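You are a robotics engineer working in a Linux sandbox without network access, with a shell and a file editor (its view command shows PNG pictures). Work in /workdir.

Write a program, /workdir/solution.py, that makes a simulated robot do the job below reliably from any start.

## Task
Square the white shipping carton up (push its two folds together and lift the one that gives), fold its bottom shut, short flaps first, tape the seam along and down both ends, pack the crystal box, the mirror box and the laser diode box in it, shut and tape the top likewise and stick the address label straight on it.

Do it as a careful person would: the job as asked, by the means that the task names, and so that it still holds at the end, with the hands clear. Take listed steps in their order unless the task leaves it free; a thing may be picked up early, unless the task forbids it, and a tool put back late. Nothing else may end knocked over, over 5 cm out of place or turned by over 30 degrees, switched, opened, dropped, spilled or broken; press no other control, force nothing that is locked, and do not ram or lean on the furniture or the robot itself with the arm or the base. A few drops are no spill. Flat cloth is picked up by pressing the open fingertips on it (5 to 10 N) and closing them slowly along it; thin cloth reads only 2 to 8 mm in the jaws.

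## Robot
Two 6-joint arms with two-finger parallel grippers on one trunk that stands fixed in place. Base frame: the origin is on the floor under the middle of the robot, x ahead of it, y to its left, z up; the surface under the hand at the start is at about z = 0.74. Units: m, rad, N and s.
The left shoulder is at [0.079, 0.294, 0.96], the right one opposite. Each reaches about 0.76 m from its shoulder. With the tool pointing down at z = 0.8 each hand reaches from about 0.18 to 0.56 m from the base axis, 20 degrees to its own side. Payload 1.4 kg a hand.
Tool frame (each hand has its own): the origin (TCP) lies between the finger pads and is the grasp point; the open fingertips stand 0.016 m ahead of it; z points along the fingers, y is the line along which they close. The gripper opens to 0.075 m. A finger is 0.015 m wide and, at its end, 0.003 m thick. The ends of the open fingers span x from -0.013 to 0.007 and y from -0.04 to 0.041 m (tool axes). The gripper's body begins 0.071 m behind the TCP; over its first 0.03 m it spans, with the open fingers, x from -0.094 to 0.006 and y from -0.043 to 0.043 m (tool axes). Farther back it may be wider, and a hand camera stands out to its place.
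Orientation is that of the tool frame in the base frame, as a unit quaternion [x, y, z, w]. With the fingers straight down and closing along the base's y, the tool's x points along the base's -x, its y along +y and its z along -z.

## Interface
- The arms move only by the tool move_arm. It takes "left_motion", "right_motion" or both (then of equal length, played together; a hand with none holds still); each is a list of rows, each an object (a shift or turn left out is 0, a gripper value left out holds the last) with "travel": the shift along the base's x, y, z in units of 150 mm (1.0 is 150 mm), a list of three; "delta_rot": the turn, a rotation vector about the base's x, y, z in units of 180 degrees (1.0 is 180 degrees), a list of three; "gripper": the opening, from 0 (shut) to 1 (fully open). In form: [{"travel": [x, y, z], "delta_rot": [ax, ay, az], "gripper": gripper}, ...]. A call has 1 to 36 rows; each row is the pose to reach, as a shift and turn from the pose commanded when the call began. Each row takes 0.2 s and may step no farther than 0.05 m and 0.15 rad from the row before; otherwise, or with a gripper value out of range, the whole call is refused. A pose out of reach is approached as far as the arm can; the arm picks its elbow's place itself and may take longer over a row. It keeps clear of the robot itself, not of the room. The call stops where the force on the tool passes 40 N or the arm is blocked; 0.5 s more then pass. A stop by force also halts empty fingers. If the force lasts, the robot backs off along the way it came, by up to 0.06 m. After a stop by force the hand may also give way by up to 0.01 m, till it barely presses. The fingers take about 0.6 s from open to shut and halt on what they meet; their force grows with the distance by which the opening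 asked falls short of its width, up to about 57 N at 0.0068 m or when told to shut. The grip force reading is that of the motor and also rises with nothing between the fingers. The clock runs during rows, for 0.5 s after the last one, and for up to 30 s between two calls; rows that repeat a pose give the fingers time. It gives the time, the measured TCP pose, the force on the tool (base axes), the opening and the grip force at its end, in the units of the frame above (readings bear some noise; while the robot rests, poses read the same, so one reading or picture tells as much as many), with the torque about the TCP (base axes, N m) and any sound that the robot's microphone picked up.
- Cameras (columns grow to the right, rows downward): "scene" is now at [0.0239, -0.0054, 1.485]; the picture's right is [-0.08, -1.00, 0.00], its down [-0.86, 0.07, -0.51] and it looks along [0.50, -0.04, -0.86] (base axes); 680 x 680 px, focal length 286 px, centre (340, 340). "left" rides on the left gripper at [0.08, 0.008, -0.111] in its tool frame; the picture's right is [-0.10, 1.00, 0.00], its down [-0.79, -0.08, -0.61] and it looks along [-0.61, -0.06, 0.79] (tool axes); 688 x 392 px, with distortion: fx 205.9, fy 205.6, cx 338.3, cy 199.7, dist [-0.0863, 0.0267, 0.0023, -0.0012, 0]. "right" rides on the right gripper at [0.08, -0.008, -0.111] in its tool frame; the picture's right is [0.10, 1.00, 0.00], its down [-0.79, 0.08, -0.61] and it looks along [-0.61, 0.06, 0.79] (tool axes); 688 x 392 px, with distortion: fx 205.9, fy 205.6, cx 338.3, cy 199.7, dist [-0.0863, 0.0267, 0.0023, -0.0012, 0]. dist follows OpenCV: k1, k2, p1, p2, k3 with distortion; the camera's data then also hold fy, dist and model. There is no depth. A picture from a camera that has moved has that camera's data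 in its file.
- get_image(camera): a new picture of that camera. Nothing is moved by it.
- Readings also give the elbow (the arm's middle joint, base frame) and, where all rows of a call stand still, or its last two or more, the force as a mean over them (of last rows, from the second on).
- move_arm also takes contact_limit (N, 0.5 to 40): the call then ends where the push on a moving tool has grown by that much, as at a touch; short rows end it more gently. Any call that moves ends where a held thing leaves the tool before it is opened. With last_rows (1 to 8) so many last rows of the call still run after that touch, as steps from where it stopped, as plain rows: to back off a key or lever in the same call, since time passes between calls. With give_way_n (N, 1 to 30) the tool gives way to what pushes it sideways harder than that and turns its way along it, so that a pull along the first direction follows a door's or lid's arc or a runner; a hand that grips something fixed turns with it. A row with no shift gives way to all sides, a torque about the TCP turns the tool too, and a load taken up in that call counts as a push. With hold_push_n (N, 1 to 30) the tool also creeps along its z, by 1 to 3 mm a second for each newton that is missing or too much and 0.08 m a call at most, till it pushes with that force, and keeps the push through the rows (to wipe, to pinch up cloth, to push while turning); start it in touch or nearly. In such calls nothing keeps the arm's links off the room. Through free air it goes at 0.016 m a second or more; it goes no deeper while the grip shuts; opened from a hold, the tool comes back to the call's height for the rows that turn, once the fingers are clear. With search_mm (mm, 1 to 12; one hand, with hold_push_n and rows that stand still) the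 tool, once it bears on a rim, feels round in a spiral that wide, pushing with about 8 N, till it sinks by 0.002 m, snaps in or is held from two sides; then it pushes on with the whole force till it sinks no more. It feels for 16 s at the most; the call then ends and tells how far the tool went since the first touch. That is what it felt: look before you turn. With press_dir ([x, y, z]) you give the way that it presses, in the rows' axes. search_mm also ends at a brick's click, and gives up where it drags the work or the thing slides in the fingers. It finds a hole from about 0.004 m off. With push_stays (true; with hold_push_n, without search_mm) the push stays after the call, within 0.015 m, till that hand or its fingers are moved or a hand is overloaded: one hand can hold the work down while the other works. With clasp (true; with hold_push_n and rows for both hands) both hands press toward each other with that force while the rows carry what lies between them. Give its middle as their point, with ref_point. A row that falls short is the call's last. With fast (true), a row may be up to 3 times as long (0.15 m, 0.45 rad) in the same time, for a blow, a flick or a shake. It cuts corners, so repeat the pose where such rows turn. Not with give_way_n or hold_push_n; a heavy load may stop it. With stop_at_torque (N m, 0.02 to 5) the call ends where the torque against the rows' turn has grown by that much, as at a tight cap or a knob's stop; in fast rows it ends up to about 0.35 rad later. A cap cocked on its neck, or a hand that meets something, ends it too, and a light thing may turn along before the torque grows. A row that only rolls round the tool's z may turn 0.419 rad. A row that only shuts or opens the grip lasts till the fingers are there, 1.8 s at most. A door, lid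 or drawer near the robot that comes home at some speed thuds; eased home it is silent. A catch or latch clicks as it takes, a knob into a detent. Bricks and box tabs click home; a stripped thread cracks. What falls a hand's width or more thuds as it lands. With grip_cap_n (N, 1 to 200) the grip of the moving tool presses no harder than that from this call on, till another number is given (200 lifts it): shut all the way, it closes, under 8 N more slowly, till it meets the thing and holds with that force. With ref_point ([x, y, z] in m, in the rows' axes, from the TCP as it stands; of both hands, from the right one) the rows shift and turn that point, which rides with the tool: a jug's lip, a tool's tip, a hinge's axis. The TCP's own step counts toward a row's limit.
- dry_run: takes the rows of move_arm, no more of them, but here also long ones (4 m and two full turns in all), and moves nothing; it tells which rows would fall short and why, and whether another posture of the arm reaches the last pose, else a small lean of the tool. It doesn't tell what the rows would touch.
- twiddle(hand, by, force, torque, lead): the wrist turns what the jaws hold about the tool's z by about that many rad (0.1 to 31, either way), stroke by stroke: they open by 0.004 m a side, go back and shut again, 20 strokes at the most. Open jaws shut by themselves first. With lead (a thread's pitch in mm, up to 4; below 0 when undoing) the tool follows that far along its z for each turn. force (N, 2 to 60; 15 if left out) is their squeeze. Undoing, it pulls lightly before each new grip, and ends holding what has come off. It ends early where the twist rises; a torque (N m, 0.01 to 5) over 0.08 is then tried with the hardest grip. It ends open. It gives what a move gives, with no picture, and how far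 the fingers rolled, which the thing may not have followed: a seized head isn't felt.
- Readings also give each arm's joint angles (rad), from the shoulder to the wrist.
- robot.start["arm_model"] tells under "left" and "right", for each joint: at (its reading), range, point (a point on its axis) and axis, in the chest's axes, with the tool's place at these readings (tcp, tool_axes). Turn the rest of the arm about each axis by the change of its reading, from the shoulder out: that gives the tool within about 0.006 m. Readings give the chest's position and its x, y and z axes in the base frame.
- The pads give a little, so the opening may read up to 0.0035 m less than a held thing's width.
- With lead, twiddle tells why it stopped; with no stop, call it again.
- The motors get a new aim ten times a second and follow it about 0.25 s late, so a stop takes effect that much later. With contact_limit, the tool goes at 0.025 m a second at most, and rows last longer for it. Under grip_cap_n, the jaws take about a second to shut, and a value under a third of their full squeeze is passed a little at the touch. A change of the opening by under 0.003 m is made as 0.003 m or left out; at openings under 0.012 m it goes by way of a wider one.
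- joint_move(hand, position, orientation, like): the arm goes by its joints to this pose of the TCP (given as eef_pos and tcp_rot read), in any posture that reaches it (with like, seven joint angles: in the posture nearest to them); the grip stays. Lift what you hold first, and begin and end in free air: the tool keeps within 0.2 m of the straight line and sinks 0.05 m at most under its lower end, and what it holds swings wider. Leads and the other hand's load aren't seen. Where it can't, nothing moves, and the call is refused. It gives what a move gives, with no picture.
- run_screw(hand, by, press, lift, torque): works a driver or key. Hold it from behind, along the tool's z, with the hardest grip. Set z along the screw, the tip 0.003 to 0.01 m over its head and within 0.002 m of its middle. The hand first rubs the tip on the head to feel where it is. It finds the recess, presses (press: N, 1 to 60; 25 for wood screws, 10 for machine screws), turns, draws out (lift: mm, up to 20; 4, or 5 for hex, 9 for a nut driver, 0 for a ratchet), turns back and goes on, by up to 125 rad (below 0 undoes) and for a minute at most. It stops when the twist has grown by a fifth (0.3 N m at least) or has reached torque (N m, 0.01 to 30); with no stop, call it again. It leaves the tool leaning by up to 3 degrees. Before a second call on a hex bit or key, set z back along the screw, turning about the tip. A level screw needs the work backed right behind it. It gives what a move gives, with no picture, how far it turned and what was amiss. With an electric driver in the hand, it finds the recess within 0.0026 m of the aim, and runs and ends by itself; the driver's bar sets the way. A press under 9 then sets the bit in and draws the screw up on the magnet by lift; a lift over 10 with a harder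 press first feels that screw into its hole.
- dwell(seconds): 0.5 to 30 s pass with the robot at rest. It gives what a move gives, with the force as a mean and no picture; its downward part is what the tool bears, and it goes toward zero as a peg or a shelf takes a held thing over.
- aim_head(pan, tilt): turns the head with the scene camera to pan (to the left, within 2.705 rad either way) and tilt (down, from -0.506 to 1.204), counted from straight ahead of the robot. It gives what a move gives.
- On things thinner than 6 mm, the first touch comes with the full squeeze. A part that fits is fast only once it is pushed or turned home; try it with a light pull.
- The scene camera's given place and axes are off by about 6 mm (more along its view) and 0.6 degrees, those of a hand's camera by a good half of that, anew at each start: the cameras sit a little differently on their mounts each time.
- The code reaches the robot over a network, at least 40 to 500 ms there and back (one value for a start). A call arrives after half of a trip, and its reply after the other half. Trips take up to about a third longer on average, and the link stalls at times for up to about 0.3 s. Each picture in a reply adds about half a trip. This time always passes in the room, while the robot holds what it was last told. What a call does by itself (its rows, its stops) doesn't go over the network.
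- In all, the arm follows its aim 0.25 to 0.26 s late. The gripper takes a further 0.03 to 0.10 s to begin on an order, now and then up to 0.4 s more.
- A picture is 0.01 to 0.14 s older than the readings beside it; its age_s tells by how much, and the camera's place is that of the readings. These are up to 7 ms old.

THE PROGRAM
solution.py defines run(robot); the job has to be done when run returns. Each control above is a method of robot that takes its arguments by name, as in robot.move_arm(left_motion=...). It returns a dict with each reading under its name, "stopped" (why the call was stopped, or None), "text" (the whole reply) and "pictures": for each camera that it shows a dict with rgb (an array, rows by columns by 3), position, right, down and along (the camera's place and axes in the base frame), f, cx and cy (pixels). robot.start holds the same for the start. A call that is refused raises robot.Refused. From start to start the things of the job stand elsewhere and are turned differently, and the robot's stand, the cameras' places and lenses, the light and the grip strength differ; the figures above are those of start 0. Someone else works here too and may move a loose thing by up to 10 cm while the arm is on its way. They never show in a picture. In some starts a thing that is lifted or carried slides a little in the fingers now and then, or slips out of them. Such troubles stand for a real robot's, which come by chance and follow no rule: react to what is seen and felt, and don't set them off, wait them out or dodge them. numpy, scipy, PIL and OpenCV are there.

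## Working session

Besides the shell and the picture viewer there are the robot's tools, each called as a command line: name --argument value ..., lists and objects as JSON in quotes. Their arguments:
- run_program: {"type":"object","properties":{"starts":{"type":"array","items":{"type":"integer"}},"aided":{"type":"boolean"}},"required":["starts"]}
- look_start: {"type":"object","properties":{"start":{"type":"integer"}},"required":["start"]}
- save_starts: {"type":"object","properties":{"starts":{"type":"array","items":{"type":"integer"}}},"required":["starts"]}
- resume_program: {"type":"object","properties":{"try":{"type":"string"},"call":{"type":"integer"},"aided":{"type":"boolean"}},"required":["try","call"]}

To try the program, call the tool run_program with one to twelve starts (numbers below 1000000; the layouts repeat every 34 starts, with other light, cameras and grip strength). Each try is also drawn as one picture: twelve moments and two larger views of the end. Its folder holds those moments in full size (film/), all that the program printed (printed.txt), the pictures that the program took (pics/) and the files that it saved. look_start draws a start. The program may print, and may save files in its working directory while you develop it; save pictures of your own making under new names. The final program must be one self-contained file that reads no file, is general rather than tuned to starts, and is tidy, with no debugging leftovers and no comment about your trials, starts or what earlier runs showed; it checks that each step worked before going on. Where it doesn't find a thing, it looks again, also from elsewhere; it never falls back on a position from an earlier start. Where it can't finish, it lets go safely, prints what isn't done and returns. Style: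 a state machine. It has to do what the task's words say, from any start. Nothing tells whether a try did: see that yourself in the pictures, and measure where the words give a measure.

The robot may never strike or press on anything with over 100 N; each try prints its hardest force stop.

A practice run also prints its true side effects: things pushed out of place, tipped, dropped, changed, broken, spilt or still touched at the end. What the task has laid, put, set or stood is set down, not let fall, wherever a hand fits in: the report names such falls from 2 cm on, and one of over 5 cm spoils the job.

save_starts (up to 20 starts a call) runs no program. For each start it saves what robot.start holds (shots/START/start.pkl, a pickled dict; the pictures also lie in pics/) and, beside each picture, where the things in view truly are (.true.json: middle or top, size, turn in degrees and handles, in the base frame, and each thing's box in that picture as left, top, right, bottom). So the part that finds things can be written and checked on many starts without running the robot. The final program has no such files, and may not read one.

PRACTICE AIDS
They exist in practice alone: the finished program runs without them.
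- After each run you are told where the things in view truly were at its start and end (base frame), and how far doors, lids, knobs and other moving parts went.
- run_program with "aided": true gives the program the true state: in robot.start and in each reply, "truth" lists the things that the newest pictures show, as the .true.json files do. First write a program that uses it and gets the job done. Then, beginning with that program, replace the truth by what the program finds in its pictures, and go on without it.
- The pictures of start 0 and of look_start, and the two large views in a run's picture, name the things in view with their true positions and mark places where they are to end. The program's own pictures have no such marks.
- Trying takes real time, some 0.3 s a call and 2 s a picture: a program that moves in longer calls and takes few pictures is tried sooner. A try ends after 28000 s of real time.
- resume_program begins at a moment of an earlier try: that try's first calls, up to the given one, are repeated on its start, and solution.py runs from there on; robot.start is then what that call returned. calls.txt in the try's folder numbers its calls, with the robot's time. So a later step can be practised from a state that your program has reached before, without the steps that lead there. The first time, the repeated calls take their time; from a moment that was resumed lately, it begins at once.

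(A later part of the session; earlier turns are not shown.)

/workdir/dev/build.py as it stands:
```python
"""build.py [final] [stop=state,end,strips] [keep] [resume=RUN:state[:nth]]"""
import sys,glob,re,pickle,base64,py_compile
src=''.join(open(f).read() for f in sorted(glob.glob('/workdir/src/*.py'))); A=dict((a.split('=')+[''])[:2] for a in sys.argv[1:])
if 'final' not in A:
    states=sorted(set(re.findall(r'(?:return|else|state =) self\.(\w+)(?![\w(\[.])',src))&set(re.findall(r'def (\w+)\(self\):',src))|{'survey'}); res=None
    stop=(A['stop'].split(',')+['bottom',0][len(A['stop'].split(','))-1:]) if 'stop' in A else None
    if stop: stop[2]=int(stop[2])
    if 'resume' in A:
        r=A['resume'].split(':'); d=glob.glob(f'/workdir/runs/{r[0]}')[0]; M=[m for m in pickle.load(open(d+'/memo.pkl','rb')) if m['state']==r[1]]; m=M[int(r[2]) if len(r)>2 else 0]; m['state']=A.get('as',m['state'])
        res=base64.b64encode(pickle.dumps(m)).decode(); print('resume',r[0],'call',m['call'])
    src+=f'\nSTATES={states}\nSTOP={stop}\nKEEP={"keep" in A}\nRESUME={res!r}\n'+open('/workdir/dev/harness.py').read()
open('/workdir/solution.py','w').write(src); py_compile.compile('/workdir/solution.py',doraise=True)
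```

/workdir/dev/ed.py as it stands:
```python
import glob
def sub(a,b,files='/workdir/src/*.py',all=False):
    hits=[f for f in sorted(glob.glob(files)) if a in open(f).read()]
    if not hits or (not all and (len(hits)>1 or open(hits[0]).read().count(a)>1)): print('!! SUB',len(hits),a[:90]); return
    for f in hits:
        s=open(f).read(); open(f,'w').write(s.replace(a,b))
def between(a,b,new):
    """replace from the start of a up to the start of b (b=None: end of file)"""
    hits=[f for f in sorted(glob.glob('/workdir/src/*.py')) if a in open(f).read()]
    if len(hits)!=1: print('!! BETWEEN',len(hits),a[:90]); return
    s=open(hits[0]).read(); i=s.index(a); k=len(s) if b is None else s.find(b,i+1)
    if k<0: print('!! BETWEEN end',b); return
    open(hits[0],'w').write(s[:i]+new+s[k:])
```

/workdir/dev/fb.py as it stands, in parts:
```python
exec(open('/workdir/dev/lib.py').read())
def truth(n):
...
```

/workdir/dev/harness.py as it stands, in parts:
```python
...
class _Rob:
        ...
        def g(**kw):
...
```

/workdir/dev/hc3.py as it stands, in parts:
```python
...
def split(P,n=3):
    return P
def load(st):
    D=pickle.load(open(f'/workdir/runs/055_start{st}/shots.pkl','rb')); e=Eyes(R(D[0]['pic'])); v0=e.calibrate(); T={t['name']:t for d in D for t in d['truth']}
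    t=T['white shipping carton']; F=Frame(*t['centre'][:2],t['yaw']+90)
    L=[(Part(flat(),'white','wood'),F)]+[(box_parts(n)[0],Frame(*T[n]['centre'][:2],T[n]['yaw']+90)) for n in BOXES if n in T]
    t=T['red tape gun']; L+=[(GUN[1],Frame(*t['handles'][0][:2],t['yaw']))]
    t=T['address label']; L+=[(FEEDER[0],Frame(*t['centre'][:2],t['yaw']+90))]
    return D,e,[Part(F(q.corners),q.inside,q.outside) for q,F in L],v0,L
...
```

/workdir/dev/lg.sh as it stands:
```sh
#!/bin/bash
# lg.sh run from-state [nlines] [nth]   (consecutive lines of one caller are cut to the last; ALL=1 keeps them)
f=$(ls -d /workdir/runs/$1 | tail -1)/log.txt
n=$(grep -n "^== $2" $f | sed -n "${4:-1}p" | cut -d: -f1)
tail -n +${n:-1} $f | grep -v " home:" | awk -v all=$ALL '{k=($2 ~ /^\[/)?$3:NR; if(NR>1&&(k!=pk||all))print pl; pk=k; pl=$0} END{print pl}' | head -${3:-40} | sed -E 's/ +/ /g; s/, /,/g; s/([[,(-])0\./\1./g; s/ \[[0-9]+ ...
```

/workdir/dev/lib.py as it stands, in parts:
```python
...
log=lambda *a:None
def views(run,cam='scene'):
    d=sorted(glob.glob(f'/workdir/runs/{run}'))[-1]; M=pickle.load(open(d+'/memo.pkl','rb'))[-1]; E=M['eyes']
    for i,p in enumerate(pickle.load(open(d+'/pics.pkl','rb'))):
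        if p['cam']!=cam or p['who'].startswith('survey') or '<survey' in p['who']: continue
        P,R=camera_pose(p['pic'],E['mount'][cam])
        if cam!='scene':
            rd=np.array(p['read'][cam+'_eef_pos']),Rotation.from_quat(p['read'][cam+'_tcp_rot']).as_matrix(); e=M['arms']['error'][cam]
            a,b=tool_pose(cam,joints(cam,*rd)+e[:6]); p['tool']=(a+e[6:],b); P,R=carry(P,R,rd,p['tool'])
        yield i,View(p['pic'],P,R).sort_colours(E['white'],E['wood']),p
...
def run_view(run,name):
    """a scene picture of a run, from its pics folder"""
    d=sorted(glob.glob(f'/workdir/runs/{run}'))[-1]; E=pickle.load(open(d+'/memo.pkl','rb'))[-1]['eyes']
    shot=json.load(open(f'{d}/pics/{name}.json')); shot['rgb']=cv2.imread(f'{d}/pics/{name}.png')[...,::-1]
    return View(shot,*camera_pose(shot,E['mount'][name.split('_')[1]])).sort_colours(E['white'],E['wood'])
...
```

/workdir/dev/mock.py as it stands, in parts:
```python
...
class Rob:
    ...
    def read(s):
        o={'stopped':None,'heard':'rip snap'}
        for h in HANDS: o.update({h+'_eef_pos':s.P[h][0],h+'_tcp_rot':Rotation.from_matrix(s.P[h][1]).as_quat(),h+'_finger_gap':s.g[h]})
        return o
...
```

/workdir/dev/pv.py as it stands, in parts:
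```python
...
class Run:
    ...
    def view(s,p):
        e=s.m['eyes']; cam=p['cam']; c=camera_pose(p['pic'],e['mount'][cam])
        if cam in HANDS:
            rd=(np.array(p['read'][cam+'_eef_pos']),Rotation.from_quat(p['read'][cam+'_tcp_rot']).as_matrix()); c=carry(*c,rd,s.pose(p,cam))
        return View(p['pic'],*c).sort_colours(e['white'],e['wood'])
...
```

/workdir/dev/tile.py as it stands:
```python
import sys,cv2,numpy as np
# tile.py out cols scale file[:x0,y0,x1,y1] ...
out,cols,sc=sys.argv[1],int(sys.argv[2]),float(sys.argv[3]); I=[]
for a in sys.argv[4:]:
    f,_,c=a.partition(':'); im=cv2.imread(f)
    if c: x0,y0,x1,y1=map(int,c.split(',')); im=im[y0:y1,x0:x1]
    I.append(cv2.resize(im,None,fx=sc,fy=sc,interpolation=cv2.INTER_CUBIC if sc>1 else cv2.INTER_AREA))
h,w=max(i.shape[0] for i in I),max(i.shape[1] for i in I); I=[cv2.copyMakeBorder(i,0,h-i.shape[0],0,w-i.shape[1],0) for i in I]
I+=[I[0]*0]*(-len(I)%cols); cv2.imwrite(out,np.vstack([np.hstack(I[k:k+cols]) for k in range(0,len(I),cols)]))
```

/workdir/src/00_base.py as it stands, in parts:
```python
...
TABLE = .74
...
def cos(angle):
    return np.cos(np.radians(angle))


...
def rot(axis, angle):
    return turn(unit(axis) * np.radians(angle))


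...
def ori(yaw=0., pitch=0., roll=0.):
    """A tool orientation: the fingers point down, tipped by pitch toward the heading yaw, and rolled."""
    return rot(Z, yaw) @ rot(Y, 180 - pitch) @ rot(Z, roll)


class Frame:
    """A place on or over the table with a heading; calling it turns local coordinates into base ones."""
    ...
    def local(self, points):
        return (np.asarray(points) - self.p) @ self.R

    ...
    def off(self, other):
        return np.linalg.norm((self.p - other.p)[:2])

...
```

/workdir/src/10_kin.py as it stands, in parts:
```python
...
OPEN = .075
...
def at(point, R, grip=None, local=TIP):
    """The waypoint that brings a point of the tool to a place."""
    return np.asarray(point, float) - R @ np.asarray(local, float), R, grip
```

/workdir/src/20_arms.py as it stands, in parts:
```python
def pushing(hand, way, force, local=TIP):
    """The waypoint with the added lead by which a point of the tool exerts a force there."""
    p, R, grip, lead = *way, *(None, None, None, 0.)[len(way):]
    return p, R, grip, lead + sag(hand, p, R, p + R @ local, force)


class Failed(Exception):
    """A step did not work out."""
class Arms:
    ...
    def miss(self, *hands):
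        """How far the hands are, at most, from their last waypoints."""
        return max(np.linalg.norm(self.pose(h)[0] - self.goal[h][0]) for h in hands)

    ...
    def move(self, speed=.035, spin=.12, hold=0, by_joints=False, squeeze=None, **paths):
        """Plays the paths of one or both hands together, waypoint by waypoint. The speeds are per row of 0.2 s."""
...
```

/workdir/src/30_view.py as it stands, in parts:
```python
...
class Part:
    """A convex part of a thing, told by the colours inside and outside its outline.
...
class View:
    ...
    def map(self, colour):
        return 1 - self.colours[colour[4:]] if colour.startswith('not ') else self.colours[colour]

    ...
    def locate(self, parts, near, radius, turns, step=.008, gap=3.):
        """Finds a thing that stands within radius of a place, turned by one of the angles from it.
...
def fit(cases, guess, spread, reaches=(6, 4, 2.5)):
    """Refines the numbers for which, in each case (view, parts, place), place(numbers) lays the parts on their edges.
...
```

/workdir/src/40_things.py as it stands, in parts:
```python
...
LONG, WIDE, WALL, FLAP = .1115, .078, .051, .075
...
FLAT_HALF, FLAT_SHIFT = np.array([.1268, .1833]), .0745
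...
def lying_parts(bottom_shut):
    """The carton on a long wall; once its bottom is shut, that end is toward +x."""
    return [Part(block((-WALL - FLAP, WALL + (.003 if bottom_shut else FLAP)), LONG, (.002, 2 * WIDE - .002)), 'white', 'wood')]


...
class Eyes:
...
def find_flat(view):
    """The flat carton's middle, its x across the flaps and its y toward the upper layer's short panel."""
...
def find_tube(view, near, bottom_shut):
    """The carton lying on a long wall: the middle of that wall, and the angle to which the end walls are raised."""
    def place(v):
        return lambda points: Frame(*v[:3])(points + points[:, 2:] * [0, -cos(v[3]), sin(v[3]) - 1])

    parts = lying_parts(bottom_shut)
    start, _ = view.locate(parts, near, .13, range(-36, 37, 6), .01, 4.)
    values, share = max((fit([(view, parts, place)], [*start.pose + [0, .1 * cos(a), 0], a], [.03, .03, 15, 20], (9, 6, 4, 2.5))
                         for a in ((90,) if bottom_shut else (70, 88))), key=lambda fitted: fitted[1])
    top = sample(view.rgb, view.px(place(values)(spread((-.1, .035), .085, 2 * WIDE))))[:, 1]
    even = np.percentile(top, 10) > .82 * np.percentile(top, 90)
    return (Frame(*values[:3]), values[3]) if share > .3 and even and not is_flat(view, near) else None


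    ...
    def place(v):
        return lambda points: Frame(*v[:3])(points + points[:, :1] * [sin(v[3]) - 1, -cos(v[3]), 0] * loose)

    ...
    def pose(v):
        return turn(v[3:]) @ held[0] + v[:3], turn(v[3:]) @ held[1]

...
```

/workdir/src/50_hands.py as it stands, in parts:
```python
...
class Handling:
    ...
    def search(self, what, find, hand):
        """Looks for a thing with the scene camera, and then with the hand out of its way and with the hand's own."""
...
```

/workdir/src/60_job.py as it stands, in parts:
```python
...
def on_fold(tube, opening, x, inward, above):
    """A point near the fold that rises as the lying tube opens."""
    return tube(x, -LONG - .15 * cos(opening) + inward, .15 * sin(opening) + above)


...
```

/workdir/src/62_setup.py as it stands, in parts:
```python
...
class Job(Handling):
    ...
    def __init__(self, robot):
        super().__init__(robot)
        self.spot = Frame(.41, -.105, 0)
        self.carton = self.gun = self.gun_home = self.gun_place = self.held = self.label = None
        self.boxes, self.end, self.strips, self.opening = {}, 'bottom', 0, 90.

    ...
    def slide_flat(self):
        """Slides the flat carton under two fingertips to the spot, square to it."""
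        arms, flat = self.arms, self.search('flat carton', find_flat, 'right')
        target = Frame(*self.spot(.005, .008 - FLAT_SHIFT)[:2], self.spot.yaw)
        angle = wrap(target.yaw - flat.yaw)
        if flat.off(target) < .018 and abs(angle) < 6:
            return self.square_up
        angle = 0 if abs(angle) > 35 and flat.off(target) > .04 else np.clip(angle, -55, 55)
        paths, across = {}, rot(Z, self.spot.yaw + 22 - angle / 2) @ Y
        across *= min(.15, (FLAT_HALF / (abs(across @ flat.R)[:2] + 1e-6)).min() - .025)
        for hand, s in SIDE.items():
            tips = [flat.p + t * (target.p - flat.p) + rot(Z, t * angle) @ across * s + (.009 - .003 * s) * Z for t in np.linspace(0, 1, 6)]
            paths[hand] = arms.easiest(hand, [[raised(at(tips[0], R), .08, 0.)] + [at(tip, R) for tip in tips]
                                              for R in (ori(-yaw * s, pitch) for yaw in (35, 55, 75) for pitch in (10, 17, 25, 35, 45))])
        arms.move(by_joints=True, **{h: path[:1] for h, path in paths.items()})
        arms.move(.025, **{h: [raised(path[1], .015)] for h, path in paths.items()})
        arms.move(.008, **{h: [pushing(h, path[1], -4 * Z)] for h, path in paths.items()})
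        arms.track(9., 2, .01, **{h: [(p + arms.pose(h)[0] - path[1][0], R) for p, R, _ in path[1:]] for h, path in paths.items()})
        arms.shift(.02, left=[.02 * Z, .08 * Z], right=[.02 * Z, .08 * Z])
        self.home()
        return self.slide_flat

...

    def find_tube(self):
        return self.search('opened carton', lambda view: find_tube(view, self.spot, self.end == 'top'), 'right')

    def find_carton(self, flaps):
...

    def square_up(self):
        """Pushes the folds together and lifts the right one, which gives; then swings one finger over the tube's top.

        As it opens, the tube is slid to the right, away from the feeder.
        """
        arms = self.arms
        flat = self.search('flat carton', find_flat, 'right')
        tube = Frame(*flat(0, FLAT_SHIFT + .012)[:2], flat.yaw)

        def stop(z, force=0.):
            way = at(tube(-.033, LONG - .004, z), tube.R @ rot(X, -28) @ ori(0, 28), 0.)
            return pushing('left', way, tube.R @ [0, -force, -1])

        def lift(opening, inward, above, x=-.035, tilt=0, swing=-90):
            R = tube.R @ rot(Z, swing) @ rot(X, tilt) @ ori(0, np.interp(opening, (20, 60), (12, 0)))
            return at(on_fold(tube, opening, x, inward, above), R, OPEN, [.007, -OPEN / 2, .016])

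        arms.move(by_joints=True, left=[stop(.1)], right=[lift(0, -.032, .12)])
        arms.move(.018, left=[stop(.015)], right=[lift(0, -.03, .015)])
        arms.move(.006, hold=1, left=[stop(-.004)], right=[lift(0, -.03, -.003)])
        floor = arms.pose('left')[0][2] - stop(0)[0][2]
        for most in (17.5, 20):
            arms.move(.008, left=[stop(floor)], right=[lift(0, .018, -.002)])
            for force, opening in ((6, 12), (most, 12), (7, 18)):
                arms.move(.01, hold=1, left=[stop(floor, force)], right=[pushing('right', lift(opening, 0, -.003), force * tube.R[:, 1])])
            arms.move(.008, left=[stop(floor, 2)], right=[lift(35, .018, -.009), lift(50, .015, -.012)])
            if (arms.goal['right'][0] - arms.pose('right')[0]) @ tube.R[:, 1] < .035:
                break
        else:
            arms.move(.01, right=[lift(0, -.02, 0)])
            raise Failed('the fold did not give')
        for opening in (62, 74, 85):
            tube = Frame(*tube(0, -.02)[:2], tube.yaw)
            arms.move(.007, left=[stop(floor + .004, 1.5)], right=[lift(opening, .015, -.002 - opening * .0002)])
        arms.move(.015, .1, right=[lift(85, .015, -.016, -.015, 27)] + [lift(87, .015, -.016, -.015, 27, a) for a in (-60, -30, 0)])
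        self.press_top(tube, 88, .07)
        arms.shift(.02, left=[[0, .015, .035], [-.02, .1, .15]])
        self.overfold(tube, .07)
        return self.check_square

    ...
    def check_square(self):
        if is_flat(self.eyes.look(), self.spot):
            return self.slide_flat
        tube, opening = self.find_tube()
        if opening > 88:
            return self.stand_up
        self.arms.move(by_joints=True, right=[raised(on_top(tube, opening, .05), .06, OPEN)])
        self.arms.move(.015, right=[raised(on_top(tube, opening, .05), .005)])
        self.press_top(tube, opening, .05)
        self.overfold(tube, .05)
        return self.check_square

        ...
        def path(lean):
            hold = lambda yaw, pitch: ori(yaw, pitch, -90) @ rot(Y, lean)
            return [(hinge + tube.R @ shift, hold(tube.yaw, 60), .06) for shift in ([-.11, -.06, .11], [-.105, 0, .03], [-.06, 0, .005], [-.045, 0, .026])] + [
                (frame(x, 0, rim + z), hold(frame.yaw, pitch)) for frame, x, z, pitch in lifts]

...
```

```bash
cd /workdir && python3 - <<'E'
exec(open('dev/lib.py').read())
import __main__
for d in sorted(glob.glob('runs/117*')+glob.glob('runs/111*')+glob.glob('runs/105*')+glob.glob('runs/102*')+glob.glob('runs/09[346]*')):
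    try:
        j=pickle.load(open(d+'/memo.pkl','rb'))[-1]['job']; g=j['gun_place']; print(d[5:],np.round(g.pose,3),'tail',np.round(g(-.06,0)[:2],3))
    except Exception as e: print(d,repr(e)[:60])
E
ALL=1 dev/lg.sh 117_start43 check_square 16 | cut -c1-150
```

```text
runs/093_start0 KeyError('gun_place')
runs/093_start11 KeyError('gun_place')
runs/093_start18 KeyError('gun_place')
runs/093_start4 KeyError('gun_place')
runs/093_start7 KeyError('gun_place')
runs/093_start9 KeyError('gun_place')
runs/094_start18 KeyError('gun_place')
runs/094_start21 KeyError('gun_place')
runs/094_start31 KeyError('gun_place')
runs/094_start4 KeyError('gun_place')
runs/094_start7 KeyError('gun_place')
runs/094_start9 KeyError('gun_place')
runs/096_start21 KeyError('gun_place')
runs/096_start31 KeyError('gun_place')
runs/096_start7 KeyError('gun_place')
runs/096_start9 KeyError('gun_place')
runs/102_start35 AttributeError("'tuple' object has no attribute 'pose'")
runs/102_start37 AttributeError("'tuple' object has no attribute 'pose'")
runs/102_start39 AttributeError("'tuple' object has no attribute 'pose'")
runs/102_start40 AttributeError("'tuple' object has no attribute 'pose'")
runs/102_start49 AttributeError("'tuple' object has no attribute 'pose'")
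runs/102_start58 AttributeError("'tuple' object has no attribute 'pose'")
runs/105_start46 AttributeError("'tuple' object has no attribute 'pose'")
runs/105_start48 AttributeError("'tuple' object has no attribute 'pose'")
runs/105_start60 AttributeError("'tuple' object has no attribute 'pose'")
runs/105_start74 AttributeError("'tuple' object has no attribute 'pose'")
runs/105_start83 AttributeError("'tuple' object has no attribute 'pose'")
runs/105_start92 AttributeError("'tuple' object has no attribute 'pose'")
runs/111_start126 AttributeError("'tuple' object has no attribute 'pose'")
runs/111_start42 AttributeError("'tuple' object has no attribute 'pose'")
runs/111_start43 AttributeError("'tuple' object has no attribute 'pose'")
runs/111_start44 AttributeError("'tuple' object has no attribute 'pose'")
runs/111_start47 AttributeError("'tuple' object has no attribute 'pose'")
runs/111_start82 AttributeError("'tuple' object has no attribute 'pose'")
runs/117_start42 AttributeError("'tuple' object has no attribute 'pose'")
runs/117_start43 AttributeError("'tuple' object has no attribute 'pose'")
runs/117_start50 AttributeError("'tuple' object has no attribute 'pose'")
runs/117_start51 AttributeError("'tuple' object has no attribute 'pose'")
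runs/117_start53 AttributeError("'tuple' object has no attribute 'pose'")
runs/117_start54 AttributeError("'tuple' object has no attribute 'pose'")
== check_square bottom call 96 t 163 | C[.432,.021,.742] y-93 rz0.782 w33
 ? find_tube False ('(.433,.022,-3.5)',40.7) T(.432,.021,-3.0)
 99 :1262 r e[-1,-1,2] F[0,1,-1] g75 | C[.432,.021,.742] y-93 rz0.782 w33
 100 :1263 r e[2,0,4] F[0,1,-2] g75 | C[.432,.021,.742] y-93 rz0.782 w33
 101 :1245 r e[-11,-13,-18] a6 F[0,0,-1] g75 | C[.432,.021,.742] y-94 rz0.781 w32
 103 :1250 r e[-5,-16,6] F[0,4,-11] g74 | C[.436,-.013,.745] y-94 t2 rz0.799 w135
 105 :1252 r e[1,1,-2] F[0,0,1] g75 | C[.436,-.006,.742] y-94 rz0.819 w92
 106 :1253 r e[3,2,-2] F[0,-1,1] g75 | C[.436,-.006,.742] y-94 rz0.819 w92
== check_square bottom call 107 t 197 | C[.436,-.006,.742] y-94 rz0.819 w92
 ? find_tube False ('(.436,-.009,-4.0)',93.1) T(.436,-.006,-4.0)
== stand_up bottom call 109 t 197 | C[.436,-.006,.742] y-94 rz0.819 w92
 ? find_tube False ('(.436,-.009,-4.0)',93.1) T(.436,-.006,-4.0)
 dry []
 112 :1281 r e[2,2,-4] F[-4,-1,2] g60 | C[.436,-.006,.742] y-94 rz0.819 w92
 113 :1282 r e[-1,-1,2] F[2,1,-1] g60 | C[.436,-.006,.742] y-94 rz0.819 w92
 114 :1283 r e[4,2,11] F[0,0,-2] g3 | C[.44,-.005,.746] y-95 t5 rz0.823 w92 bab=-21
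```

```bash
cd /workdir && ls runs/122_start54/pics | tail -12 | tr '\n' ' '; ls runs/122_start54/film | tr '\n' ' '; python3 dev/tile.py /tmp/t.png 2 2 runs/122_start54/pics/$(ls runs/122_start54/pics | grep scene.png | tail -1):200,200,600,480 runs/122_start54/pics/001_scene.png:200,200,600,480
```

```text
222_scene.json 222_scene.png 223_scene.json 223_scene.png 225_scene.json 225_scene.png 226_right.json 226_right.png 229_scene.json 229_scene.png 230_right.json 230_right.png 00_0s.png 01_39s.png 02_81s.png 03_112s.png 04_145s.png 05_201s.png 06_228s.png 07_290s.png 08_319s.png 09_346s.png 10_369s.png 11_395s.png [ WARN:0@0.021] global loadsave.cpp:275 findDecoder imread_('runs/122_start54/pics/001_scene.png'): can't open/read file: check file path/integrity
Traceback (most recent call last):
  File "/workdir/dev/tile.py", line 6, in <module>
    if c: x0,y0,x1,y1=map(int,c.split(',')); im=im[y0:y1,x0:x1]
                                                ~~^^^^^^^^^^^^^
TypeError: 'NoneType' object is not subscriptable
```

```bash
cd /workdir && python3 - <<'E'
exec(open('dev/lib.py').read())
for d in sorted(glob.glob('runs/117*')+glob.glob('runs/111*')+glob.glob('runs/105*')+glob.glob('runs/102*')):
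    j=pickle.load(open(d+'/memo.pkl','rb'))[-1]['job']; g=j['gun_place']; g=[x for x in g if not isinstance(x,str)]; g=Frame(*np.ravel(g[0])[:2], g[1] if len(g)==2 else g[2]) if len(g)>1 else Frame(*g[0]); print(d[5:],np.round(g.pose,3),'tail',np.round(g(-.06,0)[:2],3))
print(j['gun_place'])
E
grep -n "^==\|^!!" runs/122_start54/log.txt | cut -c1-130 | tail -n +8; python3 dev/tile.py /tmp/t.png 2 2 runs/122_start54/pics/229_scene.png:200,200,600,480 runs/122_start54/pics/223_scene.png:200,200,600,480
```

```text
96:== slide_flat bottom call 115 t 228 | C[0.417, -0.099, 0.742] y-91 t0 w2
98:== square_up bottom call 116 t 228 | C[0.417, -0.099, 0.742] y-91 t0 w2
141:== check_square bottom call 136 t 289 | C[0.415, -0.044, 0.742] y-89 t0 w24
155:!! check_square Failed('the opened carton is not to be seen')
172:== check_square bottom call 154 t 315 | C[0.415, -0.044, 0.742] y-89 t0 rz0.772 w24
186:!! check_square Failed('the opened carton is not to be seen')
203:== check_square bottom call 172 t 342 | C[0.415, -0.044, 0.742] y-89 t0 rz0.772 w24
217:!! check_square Failed('the opened carton is not to be seen')
234:== check_square bottom call 190 t 368 | C[0.415, -0.044, 0.742] y-89 t0 rz0.772 w24
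248:!! check_square Failed('the opened carton is not to be seen')Traceback (most recent call last):
  File "<stdin>", line 3, in <module>
TypeError: Frame.__init__() missing 1 required positional argument: 'yaw'
```

View /tmp/t.png

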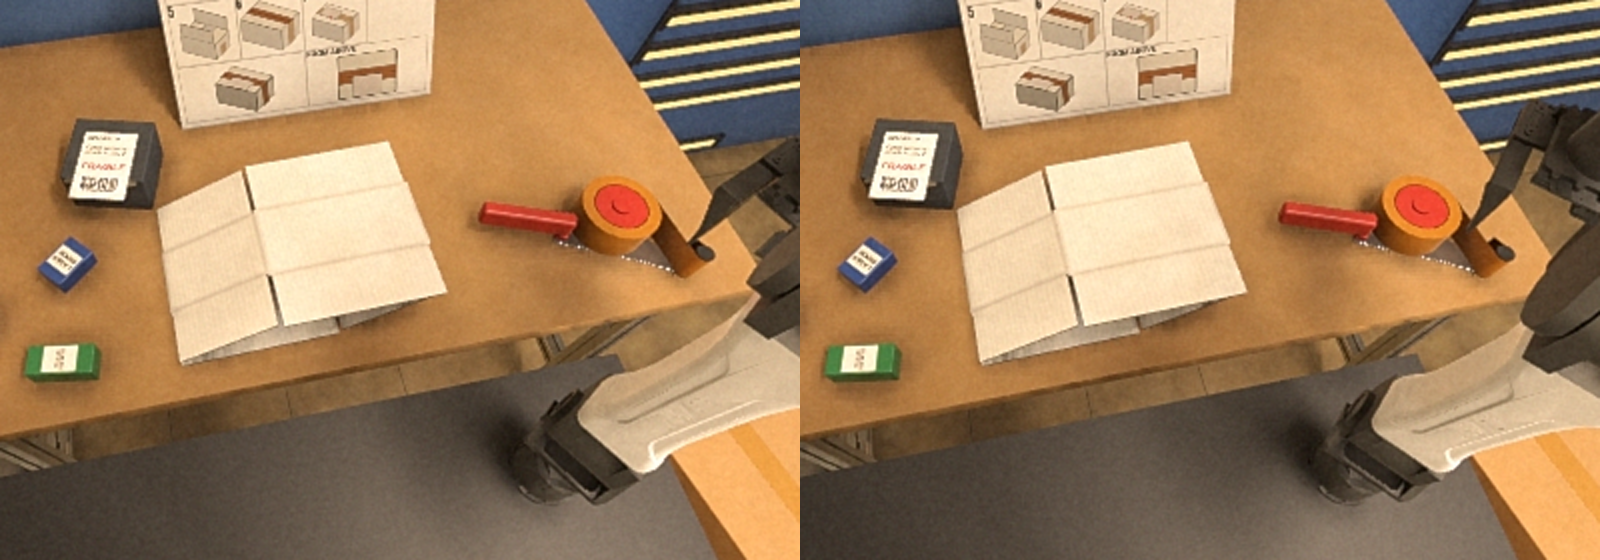

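```bash
cd /workdir && ALL=1 dev/lg.sh "122*" 'square_up' 44 3 | grep -v ODD | head -24| cut -c1-200; sed -n 52,95p runs/122_start54/log.txt | grep -v ODD | sed -E 's/ +/ /g; s/, /,/g' | cut -c1-170 | tail -22; python3 - <<'E'
exec(open('/workdir/dev/lib.py').read())
for d in sorted(glob.glob('runs/117*')+glob.glob('runs/111*')+glob.glob('runs/105*')+glob.glob('runs/102*')):
    j=pickle.load(open(d+'/memo.pkl','rb'))[-1]['job']; g=j['gun_place']
    print(d[5:], [np.round(x,3).tolist() if not isinstance(x,str) else x for x in g])
E
```

```text
== square_up bottom call 116 t 228 | C[.417,-.099,.742] y-91 w2
 ? find_flat (.416,-.173,-.5) T(.417,-.099,-1.0)
 118 :1226 l e[-4,7,-3] F[1,-2,-3] g0 r e[-3,3,0] F[0,0,0] g75 | C[.417,-.099,.742] y-91 w2
 119 :1227 l e[-4,7,-3] F[1,-2,-3] g0 r e[1,2,0] F[0,0,0] g75 | C[.417,-.099,.742] y-91 w2
 120 :1228 l e[-4,7,6] F[5,-8,-13] g0 r e[1,2,3] F[0,0,-2] g75 | C[.417,-.099,.742] y-91 w2
 121 :1231 l e[-4,7,1] F[3,-4,-7] g0 r e[4,-19,3] a5 F[0,3,-1] g75 | C[.418,-.09,.742] y-91 w2
 122 :1233 l e[-5,4,2] F[3,-11,-8] g0 LAG46 r e[3,7,-2] F[-1,5,2] g75 | C[.418,-.083,.744] y-91 t1 w10
 W [28,22] [[-4,27,6],[1,-21,4]]
 123 :1233 l e[-5,0,5] F[3,-23,-7] g0 LAG132 r e[9,15,10] a6 F[0,17,-5] g75 LAG104 | C[.42,-.082,.743] y-90 t2 w16
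 124 :1233 l e[-5,3,2] F[3,-12,-7] g0 LAG53 r e[6,8,1] F[-1,6,0] g75 | C[.419,-.083,.743] y-90 t1 w19
 125 :1234 l e[-5,5,1] F[3,-6,-7] g0 r e[2,-21,-3] a6 F[0,3,0] g75 | C[.417,-.085,.742] y-91 w44
 126 :1242 l e[-5,23,-3] F[4,-10,-12] g0 r e[3,-14,-4] F[0,2,1] g75 | C[.417,-.085,.742] y-91 w52
 W [34,3] [[-10,21,24],[0,-3,0]]
 127 :1242 l e[-5,40,-3] a8 F[7,-15,-19] g0 LAG46 r e[2,-14,-5] F[0,2,2] g75 | C[.417,-.086,.742] y-91 w57
 W [33,3] [[-10,21,23],[0,-2,1]]
 128 :1242 l e[-5,58,-3] a12 F[8,-18,-24] g0 LAG64 r e[3,-14,-4] F[0,2,1] g75 | C[.417,-.087,.742] y-91 w61
 W [34,2] [[-10,20,25],[-2,-1,0]]
 129 :1243 r e[0,-5,-3] F[0,1,0] g75 | C[.424,-.084,.744] y-88 t1 w64
 W [35,4] [[-10,21,26],[2,-3,1]]
 130 :1250 r e[-6,-12,-20] a5 F[0,0,0] g75 | C[.421,-.086,.742] y-89 w56
 131 :1245 l e[-1,1,-1] F[0,0,0] g0 | C[.415,-.044,.742] y-89 w24
 132 :1255 r e[-8,4,-18] F[0,0,0] g75 | C[.415,-.044,.742] y-89 w24
 134 :1257 r e[-1,4,-3] F[0,-1,2] g75 | C[.415,-.044,.742] y-89 w24
 135 :1258 r e[0,2,-3] F[0,-1,2] g75 | C[.415,-.044,.742] y-89 w24
 94 [180] press_top:1250<square_up:1244 r e[-6,-7,-23] a5 F[0,-1,1] g75 m35 | C[0.418,-0.113,0.742] y-86 t0 w2
 95 [183] square_up:1245 l e[1,2,1] a0 F[0,-1,-1] g0 m43 | C[0.418,-0.113,0.742] y-86 t0 w2
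 96 [189] overfold:1255<square_up:1246 r e[-8,6,-15] a3 F[0,0,-1] g75 m43 | C[0.418,-0.113,0.742] y-86 t0 w2
 98 [202] overfold:1257<square_up:1246 r e[-2,3,-4] a0 F[0,-1,2] g75 m30 | C[0.418,-0.113,0.742] y-86 t0 w2
 99 [203] overfold:1258<square_up:1246 r e[-1,3,-3] a0 F[0,-1,2] g75 m19 | C[0.418,-0.113,0.742] y-86 t0 w2
 100 [206] home:821<overfold:1259 l e[-1,2,-1] a0 F[0,0,1] g0 m12 r e[1,3,-3] a1 F[0,-1,2] g75 m12 | C[0.418,-0.113,0.742] y-86 t0 w2
== check_square bottom call 100 t 206 | C[0.418,-0.113,0.742] y-86 t0 w2
== slide_flat bottom call 101 t 206 | C[0.418,-0.113,0.742] y-86 t0 w2
 ? find_flat (0.424,-0.187,4.8) T(0.418,-0.113,4.0)
 103 [210] slide_flat:1147 l e[-1,4,3] a0 F[0,-1,-1] g0 m36 r e[-3,2,0] a1 F[0,0,0] g0 m38 | C[0.418,-0.113,0.742] y-86 t0 w2
 104 [212] slide_flat:1148 l e[0,1,5] a1 F[0,0,-2] g0 m47 r e[0,2,3] a0 F[0,0,-1] g0 m50 | C[0.418,-0.113,0.742] y-86 t0 w2
 105 [214] slide_flat:1149 l e[-4,5,2] a1 F[0,0,-5] g0 m49 r e[-5,4,2] a1 F[0,-1,-5] g0 m53 | C[0.418,-0.113,0.742] y-86 t0 w2
 106 [215] slide_flat:1150 l e[0,1,0] a0 F[0,0,-4] g0 m47 r e[0,0,1] a0 F[0,0,-4] g0 m53 | C[0.418,-0.113,0.742] y-86 t0 w2
 107 [216] slide_flat:1150 l e[0,-3,0] a1 F[0,0,-4] g0 m47 r e[3,-1,1] a0 F[0,0,-4] g0 m54 | C[0.418,-0.113,0.742] y-86 t0 w2
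 108 [217] slide_flat:1150 l e[1,-4,0] a1 F[0,1,-4] g0 m47 r e[5,-3,0] a2 F[-1,0,-4] g0 m55 | C[0.419,-0.112,0.742] y-86 t0 w2
 109 [218] slide_flat:1150 l e[2,-1,0] a0 F[0,1,-4] g0 m48 r e[2,-1,0] a1 F[-1,1,-4] g0 m55 | C[0.419,-0.107,0.742] y-88 t0 w2
 110 [219] slide_flat:1150 l e[2,-2,0] a1 F[0,1,-3] g0 m48 r e[3,-2,1] a1 F[-1,1,-4] g0 m56 | C[0.418,-0.105,0.742] y-89 t0 w2
 111 [220] slide_flat:1150 l e[1,1,0] a0 F[-1,1,-3] g0 m48 r e[0,1,0] a0 F[-1,1,-4] g0 m57 | C[0.416,-0.1,0.742] y-90 t0 w2
 112 [222] slide_flat:1150 l e[0,1,0] a0 F[-1,1,-3] g0 m48 r e[0,1,0] a0 F[-1,1,-4] g0 m57 | C[0.416,-0.1,0.742] y-90 t0 w2
 113 [223] slide_flat:1150 l e[0,1,0] a0 F[-1,1,-3] g0 m48 r e[-1,0,0] a0 F[-1,1,-4] g0 m57 | C[0.416,-0.1,0.742] y-90 t0 w2
 114 [225] slide_flat:1151 l e[-1,4,-4] a0 F[0,0,1] g0 m39 r e[-2,0,-4] a1 F[0,0,2] g0 m42 | C[0.417,-0.099,0.742] y-91 t0 w2
 115 [228] home:821<slide_flat:1152 l e[1,1,2] a1 F[0,0,-2] g0 m12 r e[2,4,0] a1 F[0,-1,0] g0 m12 | C[0.417,-0.099,0.742] y-91 t0 w2
102_start35 ['F', 0.4, -0.465, -110.0]
102_start37 ['F', 0.44, -0.465, -110.0]
102_start39 ['F', 0.4, -0.465, -110.0]
102_start40 ['F', 0.4, -0.465, -110.0]
102_start49 ['F', 0.38, -0.465, -110.0]
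102_start58 ['F', 0.4, -0.465, -110.0]
105_start46 ['F', 0.4, -0.465, -110.0]
105_start48 ['F', 0.4, -0.465, -110.0]
105_start60 ['F', 0.4, -0.465, -110.0]
105_start74 ['F', 0.4, -0.465, -110.0]
105_start83 ['F', 0.4, -0.465, -110.0]
105_start92 ['F', 0.4, -0.465, -110.0]
111_start126 ['F', 0.4, -0.465, -110.0]
111_start42 ['F', 0.4, -0.465, -110.0]
111_start43 ['F', 0.4, -0.465, -110.0]
111_start44 ['F', 0.4, -0.465, -110.0]
111_start47 ['F', 0.4, -0.465, -110.0]
111_start82 ['F', 0.4, -0.465, -110.0]
117_start42 ['F', 0.4, -0.465, -110.0]
117_start43 ['F', 0.4, -0.465, -110.0]
117_start50 ['F', 0.42, -0.465, -110.0]
117_start51 ['F', 0.4, -0.455, -110.0]
117_start53 ['F', 0.4, -0.465, -110.0]
117_start54 ['F', 0.4, -0.465, -110.0]
```

```bash
cd /workdir && python3 - <<'E'
import sys; sys.path.insert(0,'dev')
from ed import *
sub("""    parts = lying_parts(bottom_shut)
    start, _ = view.locate(parts, near, .13, range(-36, 37, 6), .01, 4.)
    values, share = max((fit([(view, parts, place)], [*start.pose + [0, .1 * cos(a), 0], a], [.03, .03, 15, 20], (9, 6, 4, 2.5))
                         for a in ((90,) if bottom_shut else (70, 88))), key=lambda fitted: fitted[1])
""","""    def fitted(opening):
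        sheared = Part(place([0, 0, 0, opening])(parts[0].corners) - TABLE * Z, 'white', 'wood')
        start, _ = view.locate([sheared], near, .15, range(-36, 37, 6), .01, 4.)
        return fit([(view, parts, place)], [*start.pose, opening], [.03, .03, 15, 20], (9, 6, 4, 2.5))

    parts = lying_parts(bottom_shut)
    values, share = max(map(fitted, (90,) if bottom_shut else (90, 68, 46, 24)), key=lambda found: found[1])
""")
E
cat > /tmp/ft.py <<'E'
exec(open('/workdir/dev/lib.py').read())
import time,os
for run in sys.argv[1:]:
    d=glob.glob(f'/workdir/runs/{run}')[0]
    L=open(d+'/log.txt').read().split('\n')
    pics=sorted(f[:-4] for f in os.listdir(d+'/pics') if f.endswith('scene.png'))
    for l in L:
        m=re.match(r'== (check_square|check_standing|check_tipped|stand_up) (\w+) call (\d+) .*\| (.*)',l)
        if not m: continue
        n=int(m[3]); c=[p for p in pics if n<=int(p[:3])<=n+2]
        if not c: continue
        v=run_view(run,c[0]); t=time.time(); r=find_tube(v,Frame(.41,-.105,0),m[2]=='top' or m[1]=='check_tipped')
        print(run,m[1],c[0],r and (np.round(r[0].pose,3),round(r[1])),'|',m[4][:50],'%.1fs'%(time.time()-t))
E
ls runs/117_start43/pics | grep scene.png | tr '\n' ' ' | head -c 600; grep "^== check_square" runs/117_start43/log.txt | cut -c1-60; sed -n 95,99p runs/117_start43/calls.txt
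```

```text
000_scene.png 004_scene.png 005_scene.png 006_scene.png 007_scene.png 008_scene.png 009_scene.png 010_scene.png 039_scene.png 040_scene.png 041_scene.png 042_scene.png 043_scene.png 058_scene.png 059_scene.png 077_scene.png 094_scene.png 095_scene.png 118_scene.png 119_scene.png 131_scene.png 132_scene.png 133_scene.png 146_scene.png 147_scene.png 157_scene.png 167_scene.png 191_scene.png 245_scene.png 246_scene.png 255_scene.png 261_scene.png 264_scene.png 302_scene.png 303_scene.png 307_scene.png 313_scene.png 319_scene.png 320_scene.png 321_scene.png 324_scene.png 330_scene.png 333_scene.pn== check_square bottom call 96 t 163 | C[0.432, 0.021, 0.742
== check_square bottom call 107 t 197 | C[0.436, -0.006, 0.7
95 160.8 s move_arm
96 163.2 s move_arm
97 163.3 s get_image
98 163.6 s get_image
99 167.1 s move_arm
```

```bash
cd /workdir && cat >> dev/lib.py <<'E'
import os
def pic_after(run,call):
    """the name of the first picture taken after a call"""
    d=sorted(glob.glob(f'/workdir/runs/{run}'))[-1]
    calls=[int(l.split()[0]) for l in open(d+'/calls.txt') if 'get_image' in l]
    pics=sorted({f[:-4] for f in os.listdir(d+'/pics') if f.endswith('.png')},key=lambda f:int(f.split('_')[0]))[-len(calls):]
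    return next((p for c,p in zip(calls,pics) if c>call),None)
E
cat > /tmp/ft.py <<'E'
exec(open('/workdir/dev/lib.py').read())
import time,os
for run in sys.argv[1:]:
    d=glob.glob(f'/workdir/runs/{run}')[0]
    L=open(d+'/log.txt').read().split('\n')
    for l in L:
        m=re.match(r'== (check_square|check_standing|check_tipped) (\w+) call (\d+) .*\| (.*)',l)
        if not m: continue
        c=pic_after(run,int(m[3]))
        if not c or 'scene' not in c: continue
        v=run_view(run,c); t=time.time(); r=find_tube(v,Frame(.41,-.105,0),m[2]=='top' or m[1]=='check_tipped')
        print(run,m[1],c,r and (np.round(r[0].pose,3),round(r[1])),'|',m[4][:50],'%.1fs'%(time.time()-t))
E
ls runs/117_start43/pics/*.png | wc -l; grep -c get_image runs/117_start43/calls.txt;  python3 /tmp/ft.py 117_start43 117_start42 117_start50 117_start53 117_start51 111_start47; python3 - <<'E'
exec(open('/workdir/dev/lib.py').read())
v=run_view('122_start54','223_scene'); r=find_tube(v,Frame(.41,-.105,0),False); print(r and (r[0].pose,r[1]))
E
```

```text
124
121
117_start43 check_square 118_scene (array([ 0.433,  0.022, -3.492]), 41) | C[0.432, 0.021, 0.742] y-93 t0 rz0.782 w33 0.3s
117_start43 check_square 131_scene (array([ 0.436, -0.009, -3.973]), 93) | C[0.436, -0.006, 0.742] y-94 t0 rz0.819 w92 0.4s
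117_start43 check_standing 146_scene None | C[0.343, -0.01, 0.866] y-95 t90 w67 0.3s
117_start43 check_tipped 381_scene (array([ 0.406, -0.084,  0.79 ]), 94) | C[0.407, -0.079, 0.742] y90 t0 rz0.819 w88 bab=90  0.1s
117_start43 check_standing 395_scene None | C[0.303, -0.078, 0.792] y93 t90 w88 0.1s
117_start42 check_square 124_scene None | C[0.409, -0.094, 0.742] y-96 t0 rz0.744 w2 0.4s
117_start42 check_square 148_scene (array([ 3.6900e-01, -1.6000e-02, -2.7687e+01]), 91) | C[0.369, -0.015, 0.742] y-118 t0 rz0.819 w93 0.3s
117_start42 check_standing 163_scene None | C[0.332, -0.034, 0.866] y-91 t90 w74 0.3s
117_start42 check_tipped 389_scene (array([ 0.411, -0.078,  0.152]), 92) | C[0.412, -0.074, 0.742] y89 t0 rz0.866 w89 bab=90  0.1s
117_start42 check_standing 401_scene None | C[0.307, -0.072, 0.792] y92 t90 w89 0.1s
117_start50 check_square 139_scene None | C[0.404, -0.099, 0.742] y-97 t0 rz0.744 w2 0.3s
117_start50 check_square 177_scene (array([ 0.42 , -0.078,  2.054]), 94) | C[0.419, -0.074, 0.742] y-88 t0 rz0.819 w92 0.3s
117_start50 check_standing 191_scene None | C[0.328, -0.08, 0.866] y-88 t90 w86 0.3s
117_start50 check_tipped 404_scene (array([ 0.408, -0.073,  0.102]), 90) | C[0.409, -0.073, 0.742] y89 t0 rz0.819 w90 bab=90  0.1s
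117_start50 check_standing 416_scene None | C[0.307, -0.069, 0.792] y92 t90 rz0.819 w90 0.1s
117_start53 check_square 143_scene (array([ 0.427, -0.07 ,  1.872]), 93) | C[0.476, -0.135, 0.742] y-108 t0 rz0.819 w92 0.3s
117_start53 check_standing 157_scene None | C[0.476, -0.135, 0.742] y-108 t0 rz0.866 w81 0.3s
117_start53 check_tipped 382_scene (array([ 0.414, -0.08 , -0.471]), 93) | C[0.414, -0.074, 0.742] y90 t0 rz0.819 w89 bab=90  0.1s
117_start53 check_standing 394_scene None | C[0.306, -0.074, 0.792] y90 t90 w89 0.1s
117_start51 check_square 125_scene (array([ 0.431, -0.069,  3.486]), 94) | C[0.431, -0.065, 0.742] y-87 t0 rz0.819 w92 0.3s
117_start51 check_standing 140_scene None | C[0.329, -0.072, 0.866] y-90 t90 w83 0.3s
117_start51 check_tipped 365_scene (array([ 0.406, -0.095, -0.411]), 98) | C[0.408, -0.078, 0.742] y90 t0 rz0.866 w89 bab=90  0.1s
117_start51 check_standing 377_scene None | C[0.307, -0.08, 0.792] y91 t90 rz0.866 w89 0.1s
111_start47 check_square 117_scene (array([ 0.429, -0.079,  2.701]), 93) | C[0.429, -0.078, 0.742] y-87 t0 rz0.819 w92 0.3s
111_start47 check_standing 132_scene None | C[0.327, -0.085, 0.866] y-89 t90 w88 frt=5 0.3s
111_start47 check_tipped 352_scene (array([ 0.414, -0.08 ,  0.938]), 92) | C[0.415, -0.076, 0.742] y90 t0 rz0.819 w89 bab=90  0.1s
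111_start47 check_standing 364_scene None | C[0.307, -0.074, 0.792] y92 t90 w89 0.1s
(array([ 0.4161964 , -0.04118922,  2.36880339]), np.float64(22.9375838454889))
```

```bash
cd /workdir && python3 - <<'E'
import sys; sys.path.insert(0,'dev')
from ed import *
between("    def square_up(self):", "        arms.move(.015, .1, right=[lift(85, .015, -.016, -.015, 27)]",
'''    def square_up(self):
        """Pushes the folds together and lifts the right one, which gives; then swings one finger over the tube's top.

        As it opens, the tube is slid to the right, away from the feeder.
        """
        arms, (tube, start) = self.arms, self.find_tube(or_flat=True)

        def stop(z, force=0.):
            way = at(tube(-.033, LONG - .004, z), tube.R @ rot(X, -34) @ ori(0, 30), 0.)
            return pushing('left', way, tube.R @ [0, -force, -1])

        def lift(opening, inward, above, x=-.035, tilt=0, swing=-90):
            R = tube.R @ rot(Z, swing) @ rot(X, tilt) @ ori(0, np.interp(opening, (20, 60), (12, 0)))
            return at(on_fold(tube, opening, x, inward, above), R, OPEN, [.007, -OPEN / 2, .016])

        tube = Frame(*tube(0, .012)[:2], tube.yaw)
        arms.move(by_joints=True, left=[stop(.1)], right=[lift(start, -.03, .12)])
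        arms.move(.018, left=[stop(.015)], right=[lift(start, -.027, .015)])
        arms.move(.006, hold=1, left=[stop(-.004)], right=[lift(start, -.027, -.003 - start * .0003)])
        if arms.miss('right') > .018:
            raise Failed('something is in the way beside the fold')
        floor = arms.pose('left')[0][2] - stop(0)[0][2]
        for most in (17, 19.5):
            arms.move(.006, left=[stop(floor)], right=[lift(start, .018, -.002 - start * .0003)])
            for force, opening in () if start else ((6, 12), (most, 12), (7, 18)):
                arms.move(.01, hold=1, left=[stop(floor, .85 * force)], right=[pushing('right', lift(opening, 0, -.003), force * tube.R[:, 1])])
            arms.move(.008, left=[stop(floor, 2)], right=[lift(max(start, 35), .018, -.009), lift(max(start, 50), .015, -.012)])
            if (arms.goal['right'][0] - arms.pose('right')[0]) @ tube.R[:, 1] < .035:
                break
        else:
            arms.move(.01, left=[stop(floor)], right=[lift(start, .01, 0), lift(start, -.02, 0)])
            raise Failed('the fold did not give')
        step = np.clip(-.035 - self.spot.local(tube.p)[1], -.12, 0) / 3
        for opening, shift in ((56, 0), (66, step), (76, step), (86, step)):
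            tube = Frame(*tube(0, shift)[:2], tube.yaw)
            arms.move(.008, left=[stop(floor + .013, 1.5)], right=[lift(opening, .015, -.002 - opening * .0002)])
''')
sub('''    def find_tube(self):
        return self.search('opened carton', lambda view: find_tube(view, self.spot, self.end == 'top'), 'right')
''','''    def find_tube(self, or_flat=False):
        def find(view):
            tube = find_tube(view, self.spot, self.end == 'top')
            flat = find_flat(view) if or_flat and not tube else None
            return (Frame(*flat(0, FLAT_SHIFT)[:2], flat.yaw), 0) if flat else tube

        return self.search('lying carton', find, 'right')
''')
sub('''        if opening > 88:
            return self.stand_up
''','''        if not 55 < opening < 88:
            return self.square_up if opening < 70 else self.stand_up
''')
sub("if flat.off(target) < .018 and abs(angle) < 6:","if flat.off(target) < .013 and abs(angle) < 4.5:")
E
python3 dev/build.py stop=fold_short_flaps,bottom,0 resume=117_start54:square_up
```

```text
resume 117_start54 call 63
```

resume_program --try "117_start54" --call 63 --aided true

```text
start 54: the program ran to its end; ended at 333 s after 124 calls; force stops 4, the hardest at 40 N; side effects: none; picture: runs/123_start54/film.png
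truly, at the start (base frame, m): white shipping carton middle [0.41, -0.111, 0.742], turned -88.0 degrees; crystal box middle [0.315, 0.209, 0.757], turned 171.0 degrees; white shipping carton inside top [0.365, -0.113, 0.818], turned -88.0 degrees; mirror box middle [0.371, 0.118, 0.757], turned -10.0 degrees; laser diode box middle [0.462, 0.199, 0.755], turned 42.0 degrees; address label middle [0.578, 0.125, 0.815], turned -105.0 degrees; white shipping carton left bottom flap middle [0.324, -0.079, 0.748], turned to 0.0 degrees (shut 90.0, open 0.0); white shipping carton front bottom flap middle [0.321, -0.114, 0.742], turned to 0.0 degrees (shut 90.0, open 0.0); white shipping carton left wall middle [0.409, -0.076, 0.748], turned to 2.0 degrees (shut 90.0, open 0.0); white shipping carton back bottom flap middle [0.326, -0.264, 0.751], turned to 0.0 degrees (shut 90.0, open 0.0); white shipping carton back wall middle [0.415, -0.261, 0.751], turned to 178.0 degrees (shut 90.0, open 0.0); white shipping carton left top flap middle [0.493, -0.073, 0.748], turned to 0.0 degrees (shut 90.0, open 0.0); white shipping carton front top flap middle [0.498, -0.108, 0.742], turned to 0.0 degrees (shut 90.0, open 0.0); white shipping carton back top flap middle [0.503, -0.258, 0.751], turned to 0.0 degrees (shut 90.0, open 0.0); label feeder middle [0.604, 0.119, 0.777], turned -105.0 degrees
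truly, at the end (base frame, m): white shipping carton middle [0.413, -0.097, 0.742], turned -91.0 degrees; crystal box middle [0.315, 0.209, 0.757], turned 171.0 degrees; white shipping carton inside top [0.369, -0.096, 0.819], turned -91.0 degrees; mirror box middle [0.403, 0.329, 0.757], turned -85.0 degrees; laser diode box middle [0.462, 0.199, 0.755], turned 42.0 degrees; address label middle [0.578, 0.125, 0.815], turned -105.0 degrees; red tape gun middle [0.382, -0.549, 0.769], turned -109.0 degrees; white shipping carton right bottom flap middle [0.327, -0.281, 0.745], turned to 0.4 degrees (shut 90.0, open 0.0); white shipping carton back bottom flap middle [0.323, -0.245, 0.751], turned to -0.1 degrees (shut 90.0, open 0.0); white shipping carton back wall middle [0.412, -0.246, 0.751], turned to 178.0 degrees (shut 90.0, open 0.0); white shipping carton back top flap middle [0.501, -0.247, 0.751], turned to 0.4 degrees (shut 90.0, open 0.0)
truly, parts that move: white shipping carton left bottom flap turns from 90 (shut) to 0 (open) degrees: 0 at the start, -0.8 to 0.4 on the way, 0.4 at the end; white shipping carton front bottom flap turns from 90 (shut) to 0 (open) degrees: 0 at the start, 0 to 1.3 on the way, -0 at the end; white shipping carton left wall turns from 90 (shut) to 0 (open) degrees: 2 at the start, 2 to 11.1 on the way, 2 at the end; white shipping carton back bottom flap turns from 90 (shut) to 0 (open) degrees: 0 at the start, -0.7 to 0 on the way, -0.1 at the end; white shipping carton back wall turns from 90 (shut) to 0 (open) degrees: 178 at the start, 168.9 to 178 on the way, 178 at the end; white shipping carton left top flap turns from 90 (shut) to 0 (open) degrees: 0 at the start, -0.1 to 0.2 on the way, 0.1 at the end; white shipping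 carton front top flap turns from 90 (shut) to 0 (open) degrees: 0 at the start, 0 to 0.4 on the way, 0.3 at the end; white shipping carton back top flap turns from 90 (shut) to 0 (open) degrees: 0 at the start, 0 to 0.4 on the way, 0.4 at the end
square_up: the arm was stopped (stopped in row 9 (left hand): the force on the tool passed its limit at 40 N (the readings are from after the stop); the commanded pose is now the measured one)
square_up: the arm was stopped (stopped in row 9 (left hand): the force on the tool passed its limit at 40 N (the readings are from after the stop); the commanded pose is now the measured one)
square_up: the arm was stopped (stopped in row 9 (left hand): the force on the tool passed its limit at 40 N (the readings are from after the stop); the commanded pose is now the measured one)
square_up: the arm was stopped (stopped in row 9 (left hand): the force on the tool passed its limit at 40 N (the readings are from after the stop); the commanded pose is now the measured one)
Not done: square_up (bottom) and all that follows it.
```

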